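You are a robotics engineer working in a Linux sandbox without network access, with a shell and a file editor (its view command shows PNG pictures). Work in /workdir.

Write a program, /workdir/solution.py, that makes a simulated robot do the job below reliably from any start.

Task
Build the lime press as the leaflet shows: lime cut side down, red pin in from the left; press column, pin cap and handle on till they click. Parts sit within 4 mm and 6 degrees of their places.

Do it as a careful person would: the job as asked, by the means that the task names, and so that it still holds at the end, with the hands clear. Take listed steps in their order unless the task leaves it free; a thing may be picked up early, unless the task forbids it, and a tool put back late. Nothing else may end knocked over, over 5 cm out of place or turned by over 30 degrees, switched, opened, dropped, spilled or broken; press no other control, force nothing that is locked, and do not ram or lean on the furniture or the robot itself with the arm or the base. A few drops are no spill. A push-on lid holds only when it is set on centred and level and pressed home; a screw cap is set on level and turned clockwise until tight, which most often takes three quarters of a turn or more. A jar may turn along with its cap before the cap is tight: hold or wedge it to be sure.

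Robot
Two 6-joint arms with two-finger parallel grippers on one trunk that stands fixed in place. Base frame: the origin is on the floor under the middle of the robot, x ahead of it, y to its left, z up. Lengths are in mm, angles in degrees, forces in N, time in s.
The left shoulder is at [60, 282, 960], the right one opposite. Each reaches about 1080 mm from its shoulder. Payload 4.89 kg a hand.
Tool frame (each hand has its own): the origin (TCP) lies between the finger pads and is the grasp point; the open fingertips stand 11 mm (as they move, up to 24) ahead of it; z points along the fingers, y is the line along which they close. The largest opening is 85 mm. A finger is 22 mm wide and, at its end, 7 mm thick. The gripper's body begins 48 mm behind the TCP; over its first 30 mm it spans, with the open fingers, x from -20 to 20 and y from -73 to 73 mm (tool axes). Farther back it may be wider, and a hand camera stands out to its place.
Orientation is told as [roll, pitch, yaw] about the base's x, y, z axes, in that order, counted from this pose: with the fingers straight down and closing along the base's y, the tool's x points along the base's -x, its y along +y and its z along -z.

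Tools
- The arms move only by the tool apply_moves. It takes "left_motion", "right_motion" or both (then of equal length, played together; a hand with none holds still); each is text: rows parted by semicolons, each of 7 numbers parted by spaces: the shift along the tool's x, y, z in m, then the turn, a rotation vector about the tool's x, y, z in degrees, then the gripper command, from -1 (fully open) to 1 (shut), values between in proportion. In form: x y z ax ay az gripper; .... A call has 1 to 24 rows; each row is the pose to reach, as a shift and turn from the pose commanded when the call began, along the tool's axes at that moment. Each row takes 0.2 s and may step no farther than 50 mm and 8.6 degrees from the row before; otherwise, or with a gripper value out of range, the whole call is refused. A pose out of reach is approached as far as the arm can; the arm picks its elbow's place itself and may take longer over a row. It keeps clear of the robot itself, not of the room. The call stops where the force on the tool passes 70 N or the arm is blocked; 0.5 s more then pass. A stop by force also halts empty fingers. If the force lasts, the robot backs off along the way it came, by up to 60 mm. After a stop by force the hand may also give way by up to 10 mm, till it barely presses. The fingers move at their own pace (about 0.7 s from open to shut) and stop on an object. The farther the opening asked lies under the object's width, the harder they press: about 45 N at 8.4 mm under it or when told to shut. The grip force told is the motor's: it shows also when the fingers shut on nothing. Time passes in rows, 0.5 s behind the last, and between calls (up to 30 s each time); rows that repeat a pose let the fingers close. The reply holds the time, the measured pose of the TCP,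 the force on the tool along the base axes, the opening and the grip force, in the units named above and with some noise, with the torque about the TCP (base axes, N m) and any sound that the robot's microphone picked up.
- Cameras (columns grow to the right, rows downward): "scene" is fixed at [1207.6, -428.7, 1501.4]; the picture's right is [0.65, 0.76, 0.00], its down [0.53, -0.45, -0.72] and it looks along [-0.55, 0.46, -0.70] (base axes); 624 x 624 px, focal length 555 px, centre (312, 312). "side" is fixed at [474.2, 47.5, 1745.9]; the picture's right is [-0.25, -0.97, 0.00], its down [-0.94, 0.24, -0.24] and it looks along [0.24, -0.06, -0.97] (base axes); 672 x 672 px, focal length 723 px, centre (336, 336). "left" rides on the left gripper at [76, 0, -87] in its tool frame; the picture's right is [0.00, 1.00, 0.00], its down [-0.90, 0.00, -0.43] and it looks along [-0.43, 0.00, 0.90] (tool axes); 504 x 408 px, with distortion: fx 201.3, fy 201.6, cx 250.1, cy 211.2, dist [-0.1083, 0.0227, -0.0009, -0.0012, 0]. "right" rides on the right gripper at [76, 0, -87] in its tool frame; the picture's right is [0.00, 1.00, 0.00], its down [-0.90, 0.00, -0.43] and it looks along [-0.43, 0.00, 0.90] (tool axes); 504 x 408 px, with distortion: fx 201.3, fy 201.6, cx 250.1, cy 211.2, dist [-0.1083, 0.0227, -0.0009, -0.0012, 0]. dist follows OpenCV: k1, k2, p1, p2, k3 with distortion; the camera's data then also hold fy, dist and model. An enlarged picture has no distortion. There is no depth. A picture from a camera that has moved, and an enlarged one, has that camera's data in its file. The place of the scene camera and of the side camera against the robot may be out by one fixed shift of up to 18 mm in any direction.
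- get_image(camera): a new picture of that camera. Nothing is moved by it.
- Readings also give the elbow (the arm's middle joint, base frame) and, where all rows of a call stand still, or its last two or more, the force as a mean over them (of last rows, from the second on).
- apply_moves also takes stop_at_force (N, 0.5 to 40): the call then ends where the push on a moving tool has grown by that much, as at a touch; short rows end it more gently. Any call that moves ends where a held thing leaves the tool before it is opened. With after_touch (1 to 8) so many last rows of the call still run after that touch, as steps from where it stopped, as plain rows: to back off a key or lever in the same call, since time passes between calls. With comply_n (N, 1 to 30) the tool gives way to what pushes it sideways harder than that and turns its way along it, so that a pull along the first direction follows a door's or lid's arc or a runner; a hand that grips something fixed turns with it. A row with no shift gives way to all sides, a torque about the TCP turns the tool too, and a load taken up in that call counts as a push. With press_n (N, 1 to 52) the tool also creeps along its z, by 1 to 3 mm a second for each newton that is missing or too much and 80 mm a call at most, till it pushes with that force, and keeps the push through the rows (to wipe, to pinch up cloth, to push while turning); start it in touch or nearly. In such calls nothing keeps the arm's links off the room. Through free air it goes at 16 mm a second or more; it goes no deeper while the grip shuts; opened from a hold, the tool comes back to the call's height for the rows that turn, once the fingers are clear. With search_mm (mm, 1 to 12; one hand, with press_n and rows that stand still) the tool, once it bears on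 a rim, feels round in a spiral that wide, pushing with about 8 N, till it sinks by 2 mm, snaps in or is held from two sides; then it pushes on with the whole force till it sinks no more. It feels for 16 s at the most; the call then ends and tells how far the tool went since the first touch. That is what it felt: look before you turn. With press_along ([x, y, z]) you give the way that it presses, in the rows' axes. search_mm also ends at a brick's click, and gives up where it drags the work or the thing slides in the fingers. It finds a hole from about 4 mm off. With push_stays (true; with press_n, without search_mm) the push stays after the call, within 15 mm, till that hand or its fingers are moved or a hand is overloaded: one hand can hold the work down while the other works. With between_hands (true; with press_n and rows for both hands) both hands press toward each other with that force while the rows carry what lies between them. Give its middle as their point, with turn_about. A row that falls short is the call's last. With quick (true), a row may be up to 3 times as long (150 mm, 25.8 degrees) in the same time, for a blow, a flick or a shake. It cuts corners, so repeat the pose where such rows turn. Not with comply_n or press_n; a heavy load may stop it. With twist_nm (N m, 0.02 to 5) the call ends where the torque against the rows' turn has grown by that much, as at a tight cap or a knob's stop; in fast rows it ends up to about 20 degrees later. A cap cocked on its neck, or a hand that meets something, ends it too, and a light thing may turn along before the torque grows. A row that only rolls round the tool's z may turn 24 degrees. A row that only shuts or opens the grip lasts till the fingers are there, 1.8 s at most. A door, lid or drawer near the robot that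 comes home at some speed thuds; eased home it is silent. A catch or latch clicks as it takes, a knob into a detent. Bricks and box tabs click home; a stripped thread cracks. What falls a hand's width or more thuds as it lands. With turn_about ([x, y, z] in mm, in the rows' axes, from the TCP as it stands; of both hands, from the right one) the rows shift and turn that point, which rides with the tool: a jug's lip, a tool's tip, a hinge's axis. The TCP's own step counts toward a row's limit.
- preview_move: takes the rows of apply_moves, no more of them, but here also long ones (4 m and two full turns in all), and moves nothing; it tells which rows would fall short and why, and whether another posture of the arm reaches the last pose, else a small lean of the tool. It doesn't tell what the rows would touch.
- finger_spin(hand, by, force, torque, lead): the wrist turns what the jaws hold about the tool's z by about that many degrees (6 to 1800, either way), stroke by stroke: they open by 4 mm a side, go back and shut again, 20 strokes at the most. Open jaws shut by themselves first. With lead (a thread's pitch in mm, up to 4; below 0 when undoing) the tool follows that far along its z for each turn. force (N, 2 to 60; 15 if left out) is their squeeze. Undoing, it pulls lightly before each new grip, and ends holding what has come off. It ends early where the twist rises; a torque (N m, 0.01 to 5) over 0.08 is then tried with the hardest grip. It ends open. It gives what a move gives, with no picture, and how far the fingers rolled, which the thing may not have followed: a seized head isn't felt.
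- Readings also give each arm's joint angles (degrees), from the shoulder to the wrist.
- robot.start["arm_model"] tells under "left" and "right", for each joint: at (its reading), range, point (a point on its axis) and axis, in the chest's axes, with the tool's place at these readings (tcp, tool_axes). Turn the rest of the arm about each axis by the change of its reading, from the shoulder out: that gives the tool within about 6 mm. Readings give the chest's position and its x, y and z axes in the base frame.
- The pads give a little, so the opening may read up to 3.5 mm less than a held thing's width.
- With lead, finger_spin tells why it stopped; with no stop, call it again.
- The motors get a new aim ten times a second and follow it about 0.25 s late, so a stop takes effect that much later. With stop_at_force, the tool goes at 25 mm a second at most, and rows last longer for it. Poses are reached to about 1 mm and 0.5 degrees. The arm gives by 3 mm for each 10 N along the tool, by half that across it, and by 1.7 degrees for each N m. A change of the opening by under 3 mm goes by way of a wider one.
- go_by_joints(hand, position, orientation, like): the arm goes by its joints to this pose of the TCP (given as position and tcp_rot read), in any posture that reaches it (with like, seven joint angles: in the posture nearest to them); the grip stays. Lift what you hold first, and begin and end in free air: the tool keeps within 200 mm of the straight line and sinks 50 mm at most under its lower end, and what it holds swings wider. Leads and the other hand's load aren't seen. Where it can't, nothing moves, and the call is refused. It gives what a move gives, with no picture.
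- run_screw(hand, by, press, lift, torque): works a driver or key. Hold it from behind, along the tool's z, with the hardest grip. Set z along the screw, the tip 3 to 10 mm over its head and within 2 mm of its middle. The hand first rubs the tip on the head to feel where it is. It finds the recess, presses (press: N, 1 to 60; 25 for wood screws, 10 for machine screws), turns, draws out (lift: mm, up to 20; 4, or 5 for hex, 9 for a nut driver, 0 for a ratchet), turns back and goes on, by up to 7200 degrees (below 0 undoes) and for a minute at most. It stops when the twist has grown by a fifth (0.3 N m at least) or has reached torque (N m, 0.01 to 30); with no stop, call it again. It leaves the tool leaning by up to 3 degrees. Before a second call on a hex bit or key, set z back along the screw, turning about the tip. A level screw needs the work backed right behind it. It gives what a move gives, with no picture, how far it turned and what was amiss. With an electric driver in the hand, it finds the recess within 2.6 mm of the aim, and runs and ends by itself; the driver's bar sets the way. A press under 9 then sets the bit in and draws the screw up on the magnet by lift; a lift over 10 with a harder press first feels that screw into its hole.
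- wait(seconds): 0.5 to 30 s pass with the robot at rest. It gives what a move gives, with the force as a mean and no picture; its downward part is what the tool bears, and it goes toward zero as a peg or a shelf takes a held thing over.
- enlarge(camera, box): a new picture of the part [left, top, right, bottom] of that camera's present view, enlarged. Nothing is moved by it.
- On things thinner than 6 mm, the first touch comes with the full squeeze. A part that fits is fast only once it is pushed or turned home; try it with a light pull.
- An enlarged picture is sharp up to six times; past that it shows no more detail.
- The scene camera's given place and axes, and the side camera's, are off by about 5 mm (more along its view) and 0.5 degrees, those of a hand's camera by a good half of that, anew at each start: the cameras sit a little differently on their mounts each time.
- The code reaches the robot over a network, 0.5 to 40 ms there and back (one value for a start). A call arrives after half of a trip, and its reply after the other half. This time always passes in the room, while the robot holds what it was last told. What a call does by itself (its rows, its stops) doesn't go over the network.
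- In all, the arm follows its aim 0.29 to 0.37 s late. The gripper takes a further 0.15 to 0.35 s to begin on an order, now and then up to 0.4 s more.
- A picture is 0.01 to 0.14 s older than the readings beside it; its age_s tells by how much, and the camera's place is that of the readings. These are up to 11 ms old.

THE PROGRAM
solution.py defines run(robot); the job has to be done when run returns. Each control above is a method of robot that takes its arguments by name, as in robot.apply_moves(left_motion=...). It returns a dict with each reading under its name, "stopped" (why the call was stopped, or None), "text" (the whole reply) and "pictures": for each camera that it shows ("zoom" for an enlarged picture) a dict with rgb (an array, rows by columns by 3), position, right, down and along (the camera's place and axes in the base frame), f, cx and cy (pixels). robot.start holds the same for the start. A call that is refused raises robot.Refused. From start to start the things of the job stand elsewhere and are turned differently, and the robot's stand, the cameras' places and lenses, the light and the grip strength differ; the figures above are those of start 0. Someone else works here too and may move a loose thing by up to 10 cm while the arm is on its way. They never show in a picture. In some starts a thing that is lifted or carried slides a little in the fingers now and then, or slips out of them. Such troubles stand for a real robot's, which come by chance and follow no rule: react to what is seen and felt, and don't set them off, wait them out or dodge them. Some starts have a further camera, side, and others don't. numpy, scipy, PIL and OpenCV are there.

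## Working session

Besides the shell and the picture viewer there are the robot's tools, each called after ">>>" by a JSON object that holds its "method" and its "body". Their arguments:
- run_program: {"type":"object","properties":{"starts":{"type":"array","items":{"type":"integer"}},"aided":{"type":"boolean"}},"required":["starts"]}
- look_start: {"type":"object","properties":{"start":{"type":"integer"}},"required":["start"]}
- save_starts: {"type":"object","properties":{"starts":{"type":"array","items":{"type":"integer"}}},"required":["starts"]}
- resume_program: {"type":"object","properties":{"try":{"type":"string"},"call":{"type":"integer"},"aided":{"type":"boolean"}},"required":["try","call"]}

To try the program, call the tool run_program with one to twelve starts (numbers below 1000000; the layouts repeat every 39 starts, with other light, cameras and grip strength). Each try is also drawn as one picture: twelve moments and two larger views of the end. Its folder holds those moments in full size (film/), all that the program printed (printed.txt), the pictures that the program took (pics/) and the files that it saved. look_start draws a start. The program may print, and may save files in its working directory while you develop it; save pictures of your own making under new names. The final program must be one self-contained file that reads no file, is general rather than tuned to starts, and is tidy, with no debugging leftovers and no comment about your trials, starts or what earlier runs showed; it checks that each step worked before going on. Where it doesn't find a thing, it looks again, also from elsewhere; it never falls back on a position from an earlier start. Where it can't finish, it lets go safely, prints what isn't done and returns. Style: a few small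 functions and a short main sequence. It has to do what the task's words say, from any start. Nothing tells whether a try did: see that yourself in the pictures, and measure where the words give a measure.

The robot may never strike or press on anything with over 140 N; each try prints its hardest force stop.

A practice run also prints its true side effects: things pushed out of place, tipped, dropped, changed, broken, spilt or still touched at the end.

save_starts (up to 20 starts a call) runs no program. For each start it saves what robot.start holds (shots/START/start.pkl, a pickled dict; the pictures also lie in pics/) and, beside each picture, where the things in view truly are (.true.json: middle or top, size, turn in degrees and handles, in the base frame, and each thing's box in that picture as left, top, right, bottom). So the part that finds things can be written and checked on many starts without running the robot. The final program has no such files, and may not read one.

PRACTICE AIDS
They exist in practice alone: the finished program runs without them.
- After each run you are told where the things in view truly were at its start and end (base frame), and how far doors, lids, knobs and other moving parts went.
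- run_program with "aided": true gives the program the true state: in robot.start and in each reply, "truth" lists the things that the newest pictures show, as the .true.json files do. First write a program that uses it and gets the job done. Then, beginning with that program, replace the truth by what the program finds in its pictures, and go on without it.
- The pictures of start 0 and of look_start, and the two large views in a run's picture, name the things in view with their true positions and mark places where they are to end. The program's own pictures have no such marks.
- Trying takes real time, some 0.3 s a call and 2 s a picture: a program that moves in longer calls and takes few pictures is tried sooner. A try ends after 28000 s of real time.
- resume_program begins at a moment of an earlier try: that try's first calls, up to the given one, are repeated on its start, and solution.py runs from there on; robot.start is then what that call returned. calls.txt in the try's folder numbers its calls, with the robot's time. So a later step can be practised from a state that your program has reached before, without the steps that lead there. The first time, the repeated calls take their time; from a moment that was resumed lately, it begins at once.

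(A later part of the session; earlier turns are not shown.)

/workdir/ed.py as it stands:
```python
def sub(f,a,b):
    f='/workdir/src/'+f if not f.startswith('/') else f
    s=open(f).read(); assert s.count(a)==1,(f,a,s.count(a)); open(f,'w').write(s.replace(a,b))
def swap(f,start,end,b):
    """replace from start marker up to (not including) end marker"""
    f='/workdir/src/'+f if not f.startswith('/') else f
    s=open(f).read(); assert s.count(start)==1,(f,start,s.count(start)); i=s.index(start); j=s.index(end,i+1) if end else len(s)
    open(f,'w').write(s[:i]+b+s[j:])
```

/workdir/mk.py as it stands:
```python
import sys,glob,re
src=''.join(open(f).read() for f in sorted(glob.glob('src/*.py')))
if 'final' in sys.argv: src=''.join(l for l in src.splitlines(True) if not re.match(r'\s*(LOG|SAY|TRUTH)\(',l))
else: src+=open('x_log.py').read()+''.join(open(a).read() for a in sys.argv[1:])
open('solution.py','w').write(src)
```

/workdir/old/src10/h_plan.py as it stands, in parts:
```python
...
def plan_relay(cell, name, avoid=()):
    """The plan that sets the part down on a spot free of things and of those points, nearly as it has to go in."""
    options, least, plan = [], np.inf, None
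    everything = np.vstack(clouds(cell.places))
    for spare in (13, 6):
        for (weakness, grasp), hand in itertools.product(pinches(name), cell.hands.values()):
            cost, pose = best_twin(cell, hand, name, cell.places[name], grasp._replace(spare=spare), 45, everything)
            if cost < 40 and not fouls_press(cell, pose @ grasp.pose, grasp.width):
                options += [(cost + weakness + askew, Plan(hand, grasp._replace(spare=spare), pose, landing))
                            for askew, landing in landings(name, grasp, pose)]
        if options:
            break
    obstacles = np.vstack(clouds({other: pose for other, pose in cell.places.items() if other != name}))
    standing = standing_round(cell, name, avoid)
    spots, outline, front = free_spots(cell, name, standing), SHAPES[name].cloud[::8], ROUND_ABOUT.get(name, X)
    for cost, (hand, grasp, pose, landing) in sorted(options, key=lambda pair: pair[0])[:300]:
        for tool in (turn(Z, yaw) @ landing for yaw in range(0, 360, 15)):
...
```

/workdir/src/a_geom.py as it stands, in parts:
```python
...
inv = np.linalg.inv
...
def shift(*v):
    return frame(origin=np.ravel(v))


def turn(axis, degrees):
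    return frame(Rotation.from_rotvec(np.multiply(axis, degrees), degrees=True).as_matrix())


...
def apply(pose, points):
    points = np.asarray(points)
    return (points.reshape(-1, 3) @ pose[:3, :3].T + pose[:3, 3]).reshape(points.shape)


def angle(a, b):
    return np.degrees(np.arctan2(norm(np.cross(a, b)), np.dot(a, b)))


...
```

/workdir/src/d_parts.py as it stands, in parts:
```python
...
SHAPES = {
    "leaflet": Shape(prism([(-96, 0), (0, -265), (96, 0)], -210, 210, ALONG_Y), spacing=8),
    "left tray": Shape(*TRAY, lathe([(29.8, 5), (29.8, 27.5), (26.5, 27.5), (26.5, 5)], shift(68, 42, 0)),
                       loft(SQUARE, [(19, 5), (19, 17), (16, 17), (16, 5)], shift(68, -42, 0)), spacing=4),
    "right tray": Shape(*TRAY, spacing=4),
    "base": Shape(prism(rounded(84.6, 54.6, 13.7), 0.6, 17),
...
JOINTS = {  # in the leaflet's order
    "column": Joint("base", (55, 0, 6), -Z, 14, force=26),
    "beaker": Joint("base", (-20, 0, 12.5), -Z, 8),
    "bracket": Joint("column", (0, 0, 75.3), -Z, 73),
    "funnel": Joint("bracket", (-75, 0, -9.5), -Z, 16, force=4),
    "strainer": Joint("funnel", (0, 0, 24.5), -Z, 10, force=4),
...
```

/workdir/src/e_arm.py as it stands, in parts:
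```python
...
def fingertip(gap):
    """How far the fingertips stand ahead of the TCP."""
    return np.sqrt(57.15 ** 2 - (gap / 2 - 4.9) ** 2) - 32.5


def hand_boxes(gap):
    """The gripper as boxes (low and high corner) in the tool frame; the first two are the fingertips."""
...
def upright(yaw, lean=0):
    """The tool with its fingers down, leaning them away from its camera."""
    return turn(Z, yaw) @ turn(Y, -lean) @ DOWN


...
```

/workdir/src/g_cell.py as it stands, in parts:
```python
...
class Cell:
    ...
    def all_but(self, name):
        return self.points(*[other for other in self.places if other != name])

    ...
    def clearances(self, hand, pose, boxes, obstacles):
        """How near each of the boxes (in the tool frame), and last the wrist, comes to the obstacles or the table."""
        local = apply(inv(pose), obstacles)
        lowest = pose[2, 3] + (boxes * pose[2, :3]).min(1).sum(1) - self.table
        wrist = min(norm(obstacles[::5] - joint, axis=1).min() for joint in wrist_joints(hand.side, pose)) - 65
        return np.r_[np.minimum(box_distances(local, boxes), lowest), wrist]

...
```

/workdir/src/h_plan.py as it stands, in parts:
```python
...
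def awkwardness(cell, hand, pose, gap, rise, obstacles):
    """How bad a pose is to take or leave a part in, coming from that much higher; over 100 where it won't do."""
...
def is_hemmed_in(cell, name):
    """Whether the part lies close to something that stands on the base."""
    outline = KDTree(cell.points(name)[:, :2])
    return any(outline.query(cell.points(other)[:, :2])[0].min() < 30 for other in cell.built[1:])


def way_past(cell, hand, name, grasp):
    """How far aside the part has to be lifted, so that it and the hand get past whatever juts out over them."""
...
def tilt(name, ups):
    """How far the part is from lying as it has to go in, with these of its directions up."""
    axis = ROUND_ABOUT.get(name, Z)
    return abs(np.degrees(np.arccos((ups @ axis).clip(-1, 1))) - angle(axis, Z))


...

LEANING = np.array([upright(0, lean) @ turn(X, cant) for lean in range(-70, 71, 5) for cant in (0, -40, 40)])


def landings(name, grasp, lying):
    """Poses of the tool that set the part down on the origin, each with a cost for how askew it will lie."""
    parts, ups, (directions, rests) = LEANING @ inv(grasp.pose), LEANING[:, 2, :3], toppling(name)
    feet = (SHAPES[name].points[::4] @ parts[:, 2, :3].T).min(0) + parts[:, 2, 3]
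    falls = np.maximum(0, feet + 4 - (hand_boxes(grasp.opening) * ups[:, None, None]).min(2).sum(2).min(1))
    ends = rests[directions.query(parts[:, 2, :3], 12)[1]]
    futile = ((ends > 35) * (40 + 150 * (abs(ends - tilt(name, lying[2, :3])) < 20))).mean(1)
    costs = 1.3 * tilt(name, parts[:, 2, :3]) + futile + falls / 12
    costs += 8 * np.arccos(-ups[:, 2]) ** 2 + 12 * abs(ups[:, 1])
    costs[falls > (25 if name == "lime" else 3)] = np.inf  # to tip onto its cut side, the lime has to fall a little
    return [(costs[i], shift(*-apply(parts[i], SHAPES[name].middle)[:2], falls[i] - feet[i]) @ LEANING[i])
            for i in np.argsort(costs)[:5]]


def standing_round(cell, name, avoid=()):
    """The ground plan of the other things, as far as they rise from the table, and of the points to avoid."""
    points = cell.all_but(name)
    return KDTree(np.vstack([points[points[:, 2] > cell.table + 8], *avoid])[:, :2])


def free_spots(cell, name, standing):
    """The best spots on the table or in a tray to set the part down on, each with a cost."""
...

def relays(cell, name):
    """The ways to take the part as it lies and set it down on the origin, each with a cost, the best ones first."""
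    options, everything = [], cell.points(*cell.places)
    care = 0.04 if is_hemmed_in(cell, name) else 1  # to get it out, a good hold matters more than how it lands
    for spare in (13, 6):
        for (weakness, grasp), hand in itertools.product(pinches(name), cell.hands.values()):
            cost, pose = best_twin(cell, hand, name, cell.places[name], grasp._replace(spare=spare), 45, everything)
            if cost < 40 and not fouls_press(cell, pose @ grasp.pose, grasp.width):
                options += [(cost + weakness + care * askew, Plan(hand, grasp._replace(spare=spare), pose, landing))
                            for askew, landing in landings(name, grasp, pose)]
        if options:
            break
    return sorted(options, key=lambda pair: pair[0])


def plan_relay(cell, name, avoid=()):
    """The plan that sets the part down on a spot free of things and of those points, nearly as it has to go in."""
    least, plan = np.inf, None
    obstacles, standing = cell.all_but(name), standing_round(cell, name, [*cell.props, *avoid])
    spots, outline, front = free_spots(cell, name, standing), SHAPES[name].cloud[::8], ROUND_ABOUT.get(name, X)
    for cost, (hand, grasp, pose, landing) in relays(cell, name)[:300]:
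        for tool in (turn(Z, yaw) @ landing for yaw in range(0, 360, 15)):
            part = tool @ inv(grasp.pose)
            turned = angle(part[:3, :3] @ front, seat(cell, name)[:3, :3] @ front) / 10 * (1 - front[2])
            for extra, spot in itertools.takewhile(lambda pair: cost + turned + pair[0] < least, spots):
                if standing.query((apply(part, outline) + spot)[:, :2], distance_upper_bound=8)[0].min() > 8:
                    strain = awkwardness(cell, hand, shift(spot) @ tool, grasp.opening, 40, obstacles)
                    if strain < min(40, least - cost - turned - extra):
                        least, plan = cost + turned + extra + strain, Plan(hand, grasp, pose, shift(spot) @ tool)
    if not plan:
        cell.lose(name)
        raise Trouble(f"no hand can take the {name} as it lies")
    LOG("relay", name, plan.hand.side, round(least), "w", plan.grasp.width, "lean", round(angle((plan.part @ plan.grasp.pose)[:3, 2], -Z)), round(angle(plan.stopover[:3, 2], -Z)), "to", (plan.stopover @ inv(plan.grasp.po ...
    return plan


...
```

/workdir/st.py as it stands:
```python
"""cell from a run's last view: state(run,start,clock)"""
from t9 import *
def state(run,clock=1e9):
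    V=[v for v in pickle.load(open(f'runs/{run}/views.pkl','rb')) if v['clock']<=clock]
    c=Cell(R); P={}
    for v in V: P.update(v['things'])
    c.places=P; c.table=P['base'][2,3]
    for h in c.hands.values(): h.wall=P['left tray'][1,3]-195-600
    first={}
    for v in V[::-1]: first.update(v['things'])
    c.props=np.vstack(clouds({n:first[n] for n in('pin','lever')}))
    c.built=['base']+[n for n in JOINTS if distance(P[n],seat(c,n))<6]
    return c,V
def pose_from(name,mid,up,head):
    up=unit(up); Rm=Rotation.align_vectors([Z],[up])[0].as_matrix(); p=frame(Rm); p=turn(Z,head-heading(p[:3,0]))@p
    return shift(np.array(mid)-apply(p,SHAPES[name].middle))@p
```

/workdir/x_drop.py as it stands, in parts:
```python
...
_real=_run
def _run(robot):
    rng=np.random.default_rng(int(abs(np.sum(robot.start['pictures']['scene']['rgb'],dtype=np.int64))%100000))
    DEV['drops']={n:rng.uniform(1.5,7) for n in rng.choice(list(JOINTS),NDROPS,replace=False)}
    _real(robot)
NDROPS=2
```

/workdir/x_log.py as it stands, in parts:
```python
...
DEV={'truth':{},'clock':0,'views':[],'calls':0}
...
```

```bash
cd /workdir && cat > /tmp/a.py <<'EOF'
from st import *
dev.LOG=print
for run,mid,up,hd in(('047_start464',(791.1,-130.6,769.5),(0,0.01,-1),10),):
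    c,V=state(run); c.places['lever']=p=pose_from('lever',mid,up,hd); t0=time.time()
    O=relays(c,'lever'); print(len(O))
    for cost,pl in O[::5][:30]:
        g=pl.grasp; print(round(cost,1),pl.hand.side,g.width,apply(g.pose,(0,0,fingertip(g.width)-6)).round(),(p@g.pose)[:3,2],pl.stopover[:3,2],(pl.stopover@inv(g.pose))[2,:3])
    st=standing_round(c,'lever',[*c.props]); print(free_spots(c,'lever',st))
    for n,q in c.places.items(): print(n,q[:3,3])
EOF
PYTHONPATH=.:$PYTHONPATH python3 /tmp/a.py
```

```text
145
15.0 right 12 [0. 0. 0.] [-0.2   0.18 -0.96] [ 0.72 -0.64 -0.26] [ 0.96  0.27 -0.04]
23.0 right 10 [-119.    2.   -2.] [-0.29  0.65 -0.7 ] [-0.07 -0.64 -0.76] [ 0.05  0.99 -0.09]
23.5 right 10 [-119.    3.   -3.] [-0.45  0.59 -0.67] [-0.2  -0.64 -0.74] [ 0.01  0.99 -0.12]
23.8 right 12 [-6.  1. -3.] [-0.2   0.18 -0.96] [ 0.72 -0.64 -0.26] [ 0.96  0.27 -0.04]
24.6 right 12 [-6.  1. -3.] [-0.2   0.18 -0.96] [ 0.63 -0.64 -0.44] [ 0.87  0.46 -0.2 ]
24.7 right 10 [-119.    2.   -2.] [-0.29  0.65 -0.7 ] [ 0.32  0.64 -0.69] [-0.3   0.95 -0.12]
25.0 right 12 [ 7.  1. -1.] [-0.2   0.18 -0.96] [ 0.72  0.64 -0.26] [ 0.98 -0.16 -0.14]
25.9 right 10 [-120.    1.   -2.] [-0.1   0.56 -0.82] [-0.72 -0.64 -0.26] [-0.94  0.33 -0.09]
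26.0 right 10 [-118.    4.   -4.] [-0.6   0.51 -0.62] [-0.32 -0.64 -0.69] [-0.02  0.99 -0.16]
26.2 right 10 [-120.    1.   -2.] [-0.09  0.51 -0.85] [-0.69 -0.64 -0.32] [-0.91  0.4  -0.13]
26.3 right 10 [-119.    2.   -3.] [-0.26  0.47 -0.84] [-0.69 -0.64 -0.32] [-0.83  0.51 -0.24]
26.4 right 10 [-120.    0.   -1.] [ 0.08  0.53 -0.84] [-0.72 -0.64 -0.26] [-0.98  0.21  0.01]
27.1 right 10 [-119.    2.   -3.] [-0.27  0.53 -0.81] [-0.2  -0.64 -0.74] [-0.15  0.95 -0.28]
27.2 right 12 [ 7.  1. -2.] [-0.04  0.21 -0.98] [ 0.69 -0.64 -0.32] [ 0.91  0.34 -0.25]
27.4 right 12 [ 7.  1. -2.] [-0.04  0.21 -0.98] [ 0.63 -0.64 -0.44] [ 0.82  0.46 -0.35]
27.7 right 10 [-118.    4.   -4.] [-0.6   0.51 -0.62] [ 0.49  0.64 -0.59] [-0.26  0.93 -0.24]
28.6 right 10 [-109.    3.   -6.] [ 0.53  0.59 -0.61] [-0.69 -0.64 -0.32] [-0.86  0.16  0.49]
29.8 right 12 [-32.   0.  -8.] [-0.37  0.15 -0.92] [ 0.72 -0.64 -0.26] [0.95 0.27 0.13]
30.6 right 10 [-119.    2.   -4.] [-0.42  0.48 -0.77] [-0.38 -0.64 -0.66] [-0.29  0.89 -0.35]
31.5 right 10 [-108.    3.   -4.] [ 0.41  0.51 -0.76] [-0.72 -0.64 -0.26] [-0.97 -0.04  0.26]
31.6 right 10 [-119.    3.   -4.] [-0.41  0.42 -0.81] [-0.44 -0.64 -0.63] [-0.29  0.89 -0.36]
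33.2 right 10 [-119.    3.   -4.] [-0.41  0.42 -0.81] [ 0.26  0.64 -0.72] [-0.04  0.94 -0.34]
35.0 right 10 [-110.    4.   -5.] [ 0.69  0.4  -0.6 ] [-0.72 -0.64 -0.26] [-0.84 -0.26  0.48]
35.3 right 10 [-118.    3.   -5.] [-0.57  0.43 -0.7 ] [-0.32 -0.64 -0.69] [-0.09  0.93 -0.35]
36.6 right 10 [-110.    4.   -5.] [ 0.69  0.4  -0.6 ] [ 0.72  0.64 -0.26] [-0.84 -0.26  0.48]
37.0 right 10 [-118.    3.   -5.] [-0.57  0.43 -0.7 ] [ 0.26  0.64 -0.72] [-0.01  0.95 -0.32]
37.3 right 10 [-118.    3.   -5.] [-0.57  0.43 -0.7 ] [-0.26  0.   -0.97] [ 0.69  0.46 -0.55]
38.5 left 10 [-108.    3.   -4.] [ 0.41  0.51 -0.76] [ 0.72  0.64 -0.26] [-0.97 -0.04  0.26]
43.4 right 10 [-111.    5.   -5.] [ 0.8   0.32 -0.51] [ 0.72  0.64 -0.26] [-0.73 -0.36  0.58]
[(np.float64(2.9533105724595856), array([652.71, 295.33, 737.55])), (np.float64(2.9533105724595856), array([697.71, 295.33, 737.55])), (np.float64(2.9533105724595856), array([742.71, 295.33, 737.55])), (np.float64(2.9533105724595856), array([787.71, 295.33, 737.55])), (np.float64(3.153310572459586), array([817.71, 315.33, 737.55])), (np.float64(4.554897599313511), array([697.71, 135.33, 742.55])), (np.float64(4.646689427540414), array([ 652.71, -464.67,  737.55])), (np.float64(4.646689427540414), array([ 697.71, -464.67,  737.55])), (np.float64(4.646689427540414), array([ 742.71, -464.67,  737.55])), (np.float64(4.646689427540414), array([ 787.71, -464.67,  737.55])), (np.float64(4.67167472314683), array([817.71, 275.33, 737.55])), (np.float64(4.693365833432866), array([712.71,  75.33, 742.55])), (np.float64(4.846689427540414), array([ 817.71, -484.67,  737.55])), (np.float64(4.950995061398109), array([ 772.71, -304.67,  742.55])), (np.float64(5.393747674427349), array([652.71, 155.33, 742.55])), (np.float64(6.291875081322434), array([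 817.71, -444.67,  737.55]))]
base [732.09 -89.84 740.12]
leaflet [1005.3  -105.65  739.84]
left tray [712.14 110.55 737.94]
right tray [ 713.29 -279.88  737.17]
bracket [786.78 -88.79 821.92]
lever [ 846.9  -120.8   765.69]
lime [712.77 -89.14 846.93]
funnel [712.44 -90.59 810.98]
pin [650.52  75.86 754.71]
handle [ 687.13 -284.49  757.13]
beaker [711.73 -90.35 752.84]
strainer [712.11 -89.27 835.95]
column [787.14 -89.43 745.63]
cap [ 623.76 -226.68  754.85]
```

```bash
cd /workdir && cat > /tmp/p.py <<'EOF'
from ed import *
sub('h_plan.py','def landings(name, grasp, lying):','def landings(name, grasp, lying, care):')
sub('h_plan.py','costs = 1.3 * tilt(name, parts[:, 2, :3]) + futile + falls / 12','costs = care * (1.3 * tilt(name, parts[:, 2, :3]) + futile) + falls / 12')
sub('h_plan.py','''(cost + weakness + care * askew, Plan''','''(cost + weakness + askew, Plan''')
sub('h_plan.py','landings(name, grasp, pose)]','landings(name, grasp, pose, care)]')
sub('h_plan.py','''LEANING = np.array([upright(0, lean) @ turn(X, cant) for lean in range(-70, 71, 5) for cant in (0, -40, 40)])''','''LEANING = np.array([upright(0, lean) @ turn(X, cant) for cant, most in ((0, 70), (-40, 65), (40, 65))
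                    for lean in range(-most, most + 1, 5)])''')
EOF
python3 - < /tmp/p.py
cat > /tmp/a.py <<'EOF'
from st import *
dev.LOG=print
for run,mid,up,hd in(('047_start465',(854.3,-15.3,771),(-0.43,0,0.9),-40),('047_start464',(791.1,-130.6,769.5),(0,0.01,-1),10)):
    c,V=state(run); c.places['lever']=p=pose_from('lever',mid,up,hd); t0=time.time()
    pl=plan_relay(c,'lever'); g=pl.grasp; print(is_hemmed_in(c,'lever'),apply(g.pose,(0,0,fingertip(g.width)-6)).round(),(p@g.pose)[:3,2],time.time()-t0)
    print(way_past(c,pl.hand,'lever',g),time.time()-t0)
EOF
PYTHONPATH=.:$PYTHONPATH python3 /tmp/a.py; timeout 500 python3 mock.py 0 3 lever bracket pin cap v | cut -c1-250
```

```text
relay lever right 15 w 12 lean 20 5 to [ 913.21 -192.03  755.48] up [-0.08 -0.22  0.97]
True [-32.   0.   0.] [-0.06  0.34 -0.94] 17.60962963104248
[ 12. -12.   0.] 18.89289927482605
relay lever right 30 w 10 lean 45 10 to [ 844.36 -467.36  748.46] up [ 0.    0.71 -0.71]
True [-119.    2.   -2.] [-0.29  0.65 -0.7 ] 10.445210218429565
[0. 0. 0.] 11.743703603744507
ok bracket s0 L33 [805. 111.]: [l 51 w39 13>65] 1 relays [[-0.1, 1.0, -0.0], [-0.0, 0.0, 1.0]] cpu12
ok bracket s1 L15 [670. 223.]: [l 21 w39 50>40] 1 relays [[-0.1, -1.0, 0.0], [-0.0, 0.0, 1.0]] cpu12
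ok bracket s2 L0 [754. 196.]: 0 relays [[-0.0, 0.0, 1.0]] cpu1
ok lever s0 L17 [ 827. -250.]: [r 121 w13 24>40] 1 relays [[0.0, 0.8, -0.6], [-0.1, 0.0, 1.0]] cpu22
ok lever s1 L18 [ 807. -181.]: [r 129 w10 51>57] 1 relays [[0.0, -0.8, -0.6], [-0.1, 0.0, 1.0]] cpu21
ok lever s2 L8 [ 839. -213.]: 0 relays [[-0.1, -0.0, 1.0]] cpu1
ok pin s0 L8 [705.   9.]: 0 relays [[0.3, 0.2, 0.9]] cpu1
ok pin s1 L0 [724. 155.]: 0 relays [[-0.8, 0.2, -0.5]] cpu1
ok pin s2 L9 [821.  92.]: [l 14 w22 17>10] 1 relays [[0.3, 0.2, 0.9], [-0.0, 0.2, -1.0]] cpu13
ok cap s0 L8 [ 680. -265.]: [r 34 w22 50>35] 1 relays [[-0.0, 1.0, 0.0], [0.1, 0.0, 1.0]] cpu8
ok cap s1 L0 [726. -57.]: [r 8 w16 23>0] 1 relays [[-0.9, -0.0, -0.5], [-0.7, -0.0, -0.7]] cpu11
ok cap s2 L9 [ 662. -112.]: 0 relays [[0.3, 0.0, 1.0]] cpu1
```

```bash
cd /workdir && cat > /tmp/a.py <<'EOF'
from st import *
dev.LOG=print
for run,mid,up,hd in(('047_start464',(791.1,-130.6,769.5),(0,0.01,-1),10),):
    c,V=state(run); c.places['lever']=p=pose_from('lever',mid,up,hd); t0=time.time()
    O=relays(c,'lever'); print(len(O))
    for cost,pl in O[:12]:
        g=pl.grasp; print(round(cost,1),pl.hand.side,g.width,apply(g.pose,(0,0,fingertip(g.width)-6)).round(),(p@g.pose)[:3,2],pl.stopover[:3,2],(pl.stopover@inv(g.pose))[2,:3],pl.stopover[:3,3])
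    st=standing_round(c,'lever',[*c.props]); pl=O[0][1]; ob=c.all_but('lever')
    for e,s in free_spots(c,'lever',st)[5:10]:
        print(s,[round(awkwardness(c,pl.hand,shift(s)@turn(Z,y)@pl.stopover,25,40,ob),1) for y in range(0,360,30)], c.clearances(pl.hand,shift(s)@pl.stopover,hand_boxes(25),ob))
EOF
PYTHONPATH=.:$PYTHONPATH python3 /tmp/a.py | sed 's/np.float64//g'
```

```text
145
23.8 right 12 [0. 0. 0.] [-0.2   0.18 -0.96] [ 0.5   0.   -0.87] [ 0.64  0.19 -0.74] [36.6   1.37 97.74]
23.9 right 12 [0. 0. 0.] [-0.2   0.18 -0.96] [ 0.42  0.   -0.91] [ 0.57  0.2  -0.8 ] [40.78  1.37 90.3 ]
24.1 right 12 [0. 0. 0.] [-0.2   0.18 -0.96] [ 0.34  0.   -0.94] [ 0.5   0.21 -0.84] [44.64  1.37 82.18]
24.3 right 12 [0. 0. 0.] [-0.2   0.18 -0.96] [ 0.17  0.   -0.98] [ 0.34  0.22 -0.91] [51.33  1.37 64.12]
24.4 right 12 [0. 0. 0.] [-0.2   0.18 -0.96] [ 0.09  0.   -1.  ] [ 0.25  0.22 -0.94] [54.1   1.37 54.32]
24.6 right 10 [-119.    2.   -2.] [-0.29  0.65 -0.7 ] [ 0.  0. -1.] [ 0.17  0.7  -0.7 ] [-62.03  -2.69  28.27]
24.7 right 10 [-119.    2.   -2.] [-0.29  0.65 -0.7 ] [-0.09  0.   -1.  ] [ 0.09  0.7  -0.7 ] [-61.05  -2.69  29.13]
24.7 right 10 [-119.    2.   -2.] [-0.29  0.65 -0.7 ] [ 0.09  0.   -1.  ] [ 0.26  0.68 -0.68] [-62.53  -2.69  29.13]
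24.8 right 10 [-119.    3.   -3.] [-0.45  0.59 -0.67] [ 0.  0. -1.] [ 0.34  0.66 -0.66] [-59.03  -2.69  28.67]
24.8 right 10 [-119.    3.   -3.] [-0.45  0.59 -0.67] [ 0.09  0.   -1.  ] [ 0.42  0.64 -0.64] [-58.73  -2.69  29.13]
24.8 right 10 [-119.    2.   -2.] [-0.29  0.65 -0.7 ] [-0.17  0.   -0.98] [ 0.    0.71 -0.71] [-59.6   -2.69  32.79]
24.9 right 10 [-119.    2.   -2.] [-0.29  0.65 -0.7 ] [ 0.17  0.   -0.98] [ 0.34  0.66 -0.66] [-62.57  -2.69  29.81]
[697.71 135.33 742.55] [(3.7), (4.1), (4.5), (4.8), (5.0), (7.1), inf, inf, inf, inf, (4.2), (3.5)] [ 30.    30.    30.    30.    30.    30.    30.    30.    30.    30.   113.22]
[ 652.71 -464.67  737.55] [(2.3), inf, inf, inf, inf, inf, inf, (3.7), (3.1), (2.7), (2.4), (2.3)] [ 30.    30.    30.    30.    30.    30.    30.    30.    30.    30.   208.11]
[ 697.71 -464.67  737.55] [(2.3), inf, inf, inf, inf, inf, inf, (3.7), (3.2), (2.7), (2.4), (2.3)] [ 30.    30.    30.    30.    30.    30.    30.    30.    30.    30.   193.89]
[ 742.71 -464.67  737.55] [(2.3), inf, inf, inf, inf, inf, inf, (3.7), (3.2), (2.7), (2.4), (2.3)] [ 30.    30.    30.    30.    30.    30.    30.    30.    30.    30.   186.79]
[ 787.71 -464.67  737.55] [(2.3), inf, inf, inf, inf, inf, inf, (3.7), (3.2), (2.7), (2.4), (2.3)] [ 30.    30.    30.    30.    30.    30.    30.    30.    30.    30.   186.29]
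```

```bash
cd /workdir && cat > /tmp/p.py <<'EOF'
from ed import *
sub('h_plan.py','def relays(cell, name):','def relays(cell, name, care):')
sub('h_plan.py','''    care = 0.04 if is_hemmed_in(cell, name) else 1  # to get it out, a good hold matters more than how it lands
''','')
sub('h_plan.py','''    least, plan = np.inf, None
    obstacles, standing''','''    least, plan = np.inf, None
    care = 0.04 if is_hemmed_in(cell, name) else 1  # to get it out, a good hold matters more than how it lands
    obstacles, standing''')
sub('h_plan.py','in relays(cell, name)[:300]','in relays(cell, name, care)[:300]')
sub('h_plan.py','turned = angle(part[:3, :3] @ front,','turned = care * angle(part[:3, :3] @ front,')
sub('h_plan.py','''    costs += 8 * np.arccos(-ups[:, 2]) ** 2 + 12 * abs(ups[:, 1])
''','''    costs += 8 * np.arccos(-ups[:, 2]) ** 2 + 12 * abs(ups[:, 1]) + (middles[:, 2] - feet) / 12
''')
sub('h_plan.py','''    falls = np.maximum(0, feet + 4''','''    middles = parts[:, :3, :3] @ SHAPES[name].middle + parts[:, :3, 3]
    falls = np.maximum(0, feet + 4''')
sub('h_plan.py','''    return [(costs[i], shift(*-apply(parts[i], SHAPES[name].middle)[:2], falls[i] - feet[i]) @ LEANING[i])
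            for i in np.argsort(costs)[:5]]''','''    return [(costs[i], shift(*-middles[i, :2], falls[i] - feet[i]) @ LEANING[i]) for i in np.argsort(costs)[:5]]''')
EOF
python3 - < /tmp/p.py
cat > /tmp/a.py <<'EOF'
from st import *
dev.LOG=print
for run,mid,up,hd in(('047_start465',(854.3,-15.3,771),(-0.43,0,0.9),-40),('047_start464',(791.1,-130.6,769.5),(0,0.01,-1),10)):
    c,V=state(run); c.places['lever']=p=pose_from('lever',mid,up,hd); t0=time.time()
    pl=plan_relay(c,'lever'); g=pl.grasp; print(is_hemmed_in(c,'lever'),apply(g.pose,(0,0,fingertip(g.width)-6)).round(),(p@g.pose)[:3,2],time.time()-t0)
    print(way_past(c,pl.hand,'lever',g),time.time()-t0)
EOF
PYTHONPATH=.:$PYTHONPATH python3 /tmp/a.py; timeout 560 python3 mock.py 0 5 column beaker funnel strainer lime handle v | cut -c1-220
```

```text
relay lever right 15 w 12 lean 20 5 to [ 913.21 -192.03  755.48] up [-0.08 -0.22  0.97]
True [-32.   0.   0.] [-0.06  0.34 -0.94] 17.162565231323242
[ 12. -12.   0.] 18.351499795913696
relay lever right 31 w 12 lean 16 5 to [ 844.47 -463.3   753.37] up [ 0.08  0.22 -0.97]
True [0. 0. 0.] [-0.2   0.18 -0.96] 10.104008674621582
[0. 0. 0.] 11.112792491912842
ok column s0 L21 [577.  88.]: 0 relays [[-0.0, 1.0, -0.0]] cpu1
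FAIL column s1 L9 [985.  35.]: !no hand can take the column as it lies@pick_up/approach !no hand can take the column as it lies@pick_up/approach 1 relays [[0.0, -1.0, -0.1], [-0.0, -1.0, -0.1]] cpu2
ok column s2 L24 [687. 348.]: 0 relays [[1.0, -0.0, -0.0]] cpu1
ok column s3 L33 [731. -95.]: 0 relays [[-0.0, -1.0, -0.1]] cpu1
ok column s4 L28 [906.  83.]: [l 256 w30 2>70] 1 relays [[0.0, -1.0, -0.0], [-0.0, 1.0, -0.0]] cpu7
ok beaker s0 L21 [ 969. -176.]: [r 36 w49 42>55] 1 relays [[0.3, 1.0, -0.0], [-0.0, -0.0, 1.0]] cpu8
ok beaker s1 L9 [993. -96.]: [r 55 w49 37>55] 1 relays [[-0.7, -0.7, -0.0], [-0.0, -0.0, 1.0]] cpu9
ok beaker s2 L24 [ 685. -468.]: 0 relays [[-0.0, 0.0, 1.0]] cpu2
ok beaker s3 L33 [1003. -133.]: [r 247 w49 41>25] [r 167 w49 60>45] [r 69 w49 5>60] 3 relays [[0.3, -1.0, -0.0], [-0.0, 0.0, -1.0], [-1.0, -0.1, -0.0], [-0.0, -0.0, 1.0]] cpu22
ok beaker s4 L28 [ 756. -217.]: 0 relays [[0.0, 0.0, 1.0]] cpu4
ok funnel s0 L21 [697. 362.]: 0 relays [[0.1, 0.5, 0.9]] cpu3
ok funnel s1 L9 [929.   9.]: 0 relays [[-0.4, -0.4, 0.9]] cpu4
ok funnel s2 L24 [873.  50.]: 0 relays [[0.0, 0.0, 1.0]] cpu4
ok funnel s3 L33 [871.  65.]: 0 relays [[0.1, -0.5, 0.9]] cpu3
ok funnel s4 L28 [823.  -6.]: 0 relays [[-0.4, -0.4, 0.9]] cpu5
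ok strainer s0 L28 [ 721. -201.]: 0 relays [[-0.0, -0.0, 1.0]] cpu4
ok strainer s1 L33 [ 776. -414.]: [r 145 w51 60>50] 1 relays [[0.0, -0.0, -1.0], [0.0, 0.0, 1.0]] cpu8
ok strainer s2 L17 [ 805. -448.]: 0 relays [[0.0, -0.0, 1.0]] cpu2
ok strainer s3 L18 [900. -87.]: [r 19 w51 25>5] [r 175 w51 50>45] [r 30 w51 52>50] 3 relays [[0.3, -1.0, 0.0], [-0.0, 0.0, -1.0], [-1.0, -0.1, -0.0], [0.0, -0.0, 1.0]] cpu28
ok strainer s4 L5 [757. -49.]: 0 relays [[0.0, 0.0, 1.0]] cpu3
ok lime s0 L28 [585. -53.]: [r 97 w42 53>55] 1 relays [[0.1, 0.5, -0.9], [-0.0, -0.0, 1.0]] cpu32
ok lime s1 L6 [ 774. -399.]: [r 95 w42 66>55] 1 relays [[-0.3, -0.3, -0.9], [0.0, 0.0, 1.0]] cpu16
ok lime s2 L33 [ 928. -289.]: 0 relays [[-0.0, -0.0, 1.0]] cpu3
ok lime s3 L6 [ 726. -322.]: [r 97 w42 54>55] 1 relays [[0.1, -0.4, -0.9], [0.0, 0.0, 1.0]] cpu16
ok lime s4 L28 [ 576. -423.]: 0 relays [[0.0, 0.0, 1.0]] cpu2
ok handle s0 L21 [ 710. -132.]: 0 relays [[-0.0, 0.9, 0.3]] cpu2
ok handle s1 L9 [ 789. -127.]: 0 relays [[-0.0, -0.9, -0.4]] cpu2
ok handle s2 L24 [ 770. -182.]: 0 relays [[0.0, -0.1, 1.0]] cpu4
ok handle s3 L33 [ 874. -294.]: 0 relays [[-0.0, -1.0, -0.0]] cpu2
ok handle s4 L28 [ 686. -189.]: 0 relays [[0.0, -0.6, 0.8]] cpu3
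```

```bash
cd /workdir && python3 - <<'EOF'
from ed import *
sub('/workdir/x_drop.py',"    _real(robot)\n","    DEV['drops']['lever']=rng.uniform(3,7)\n    _real(robot)\n")
sub('/workdir/x_drop.py',"rng.choice(list(JOINTS),NDROPS","rng.choice(['pin','cap','handle','lime'],NDROPS")
sub('/workdir/x_drop.py',"NDROPS=2\n","NDROPS=1\nTMAX=2200\n")
EOF
python3 mk.py x_drop.py && python3 -c "import solution"
```

```text
(no output)
```

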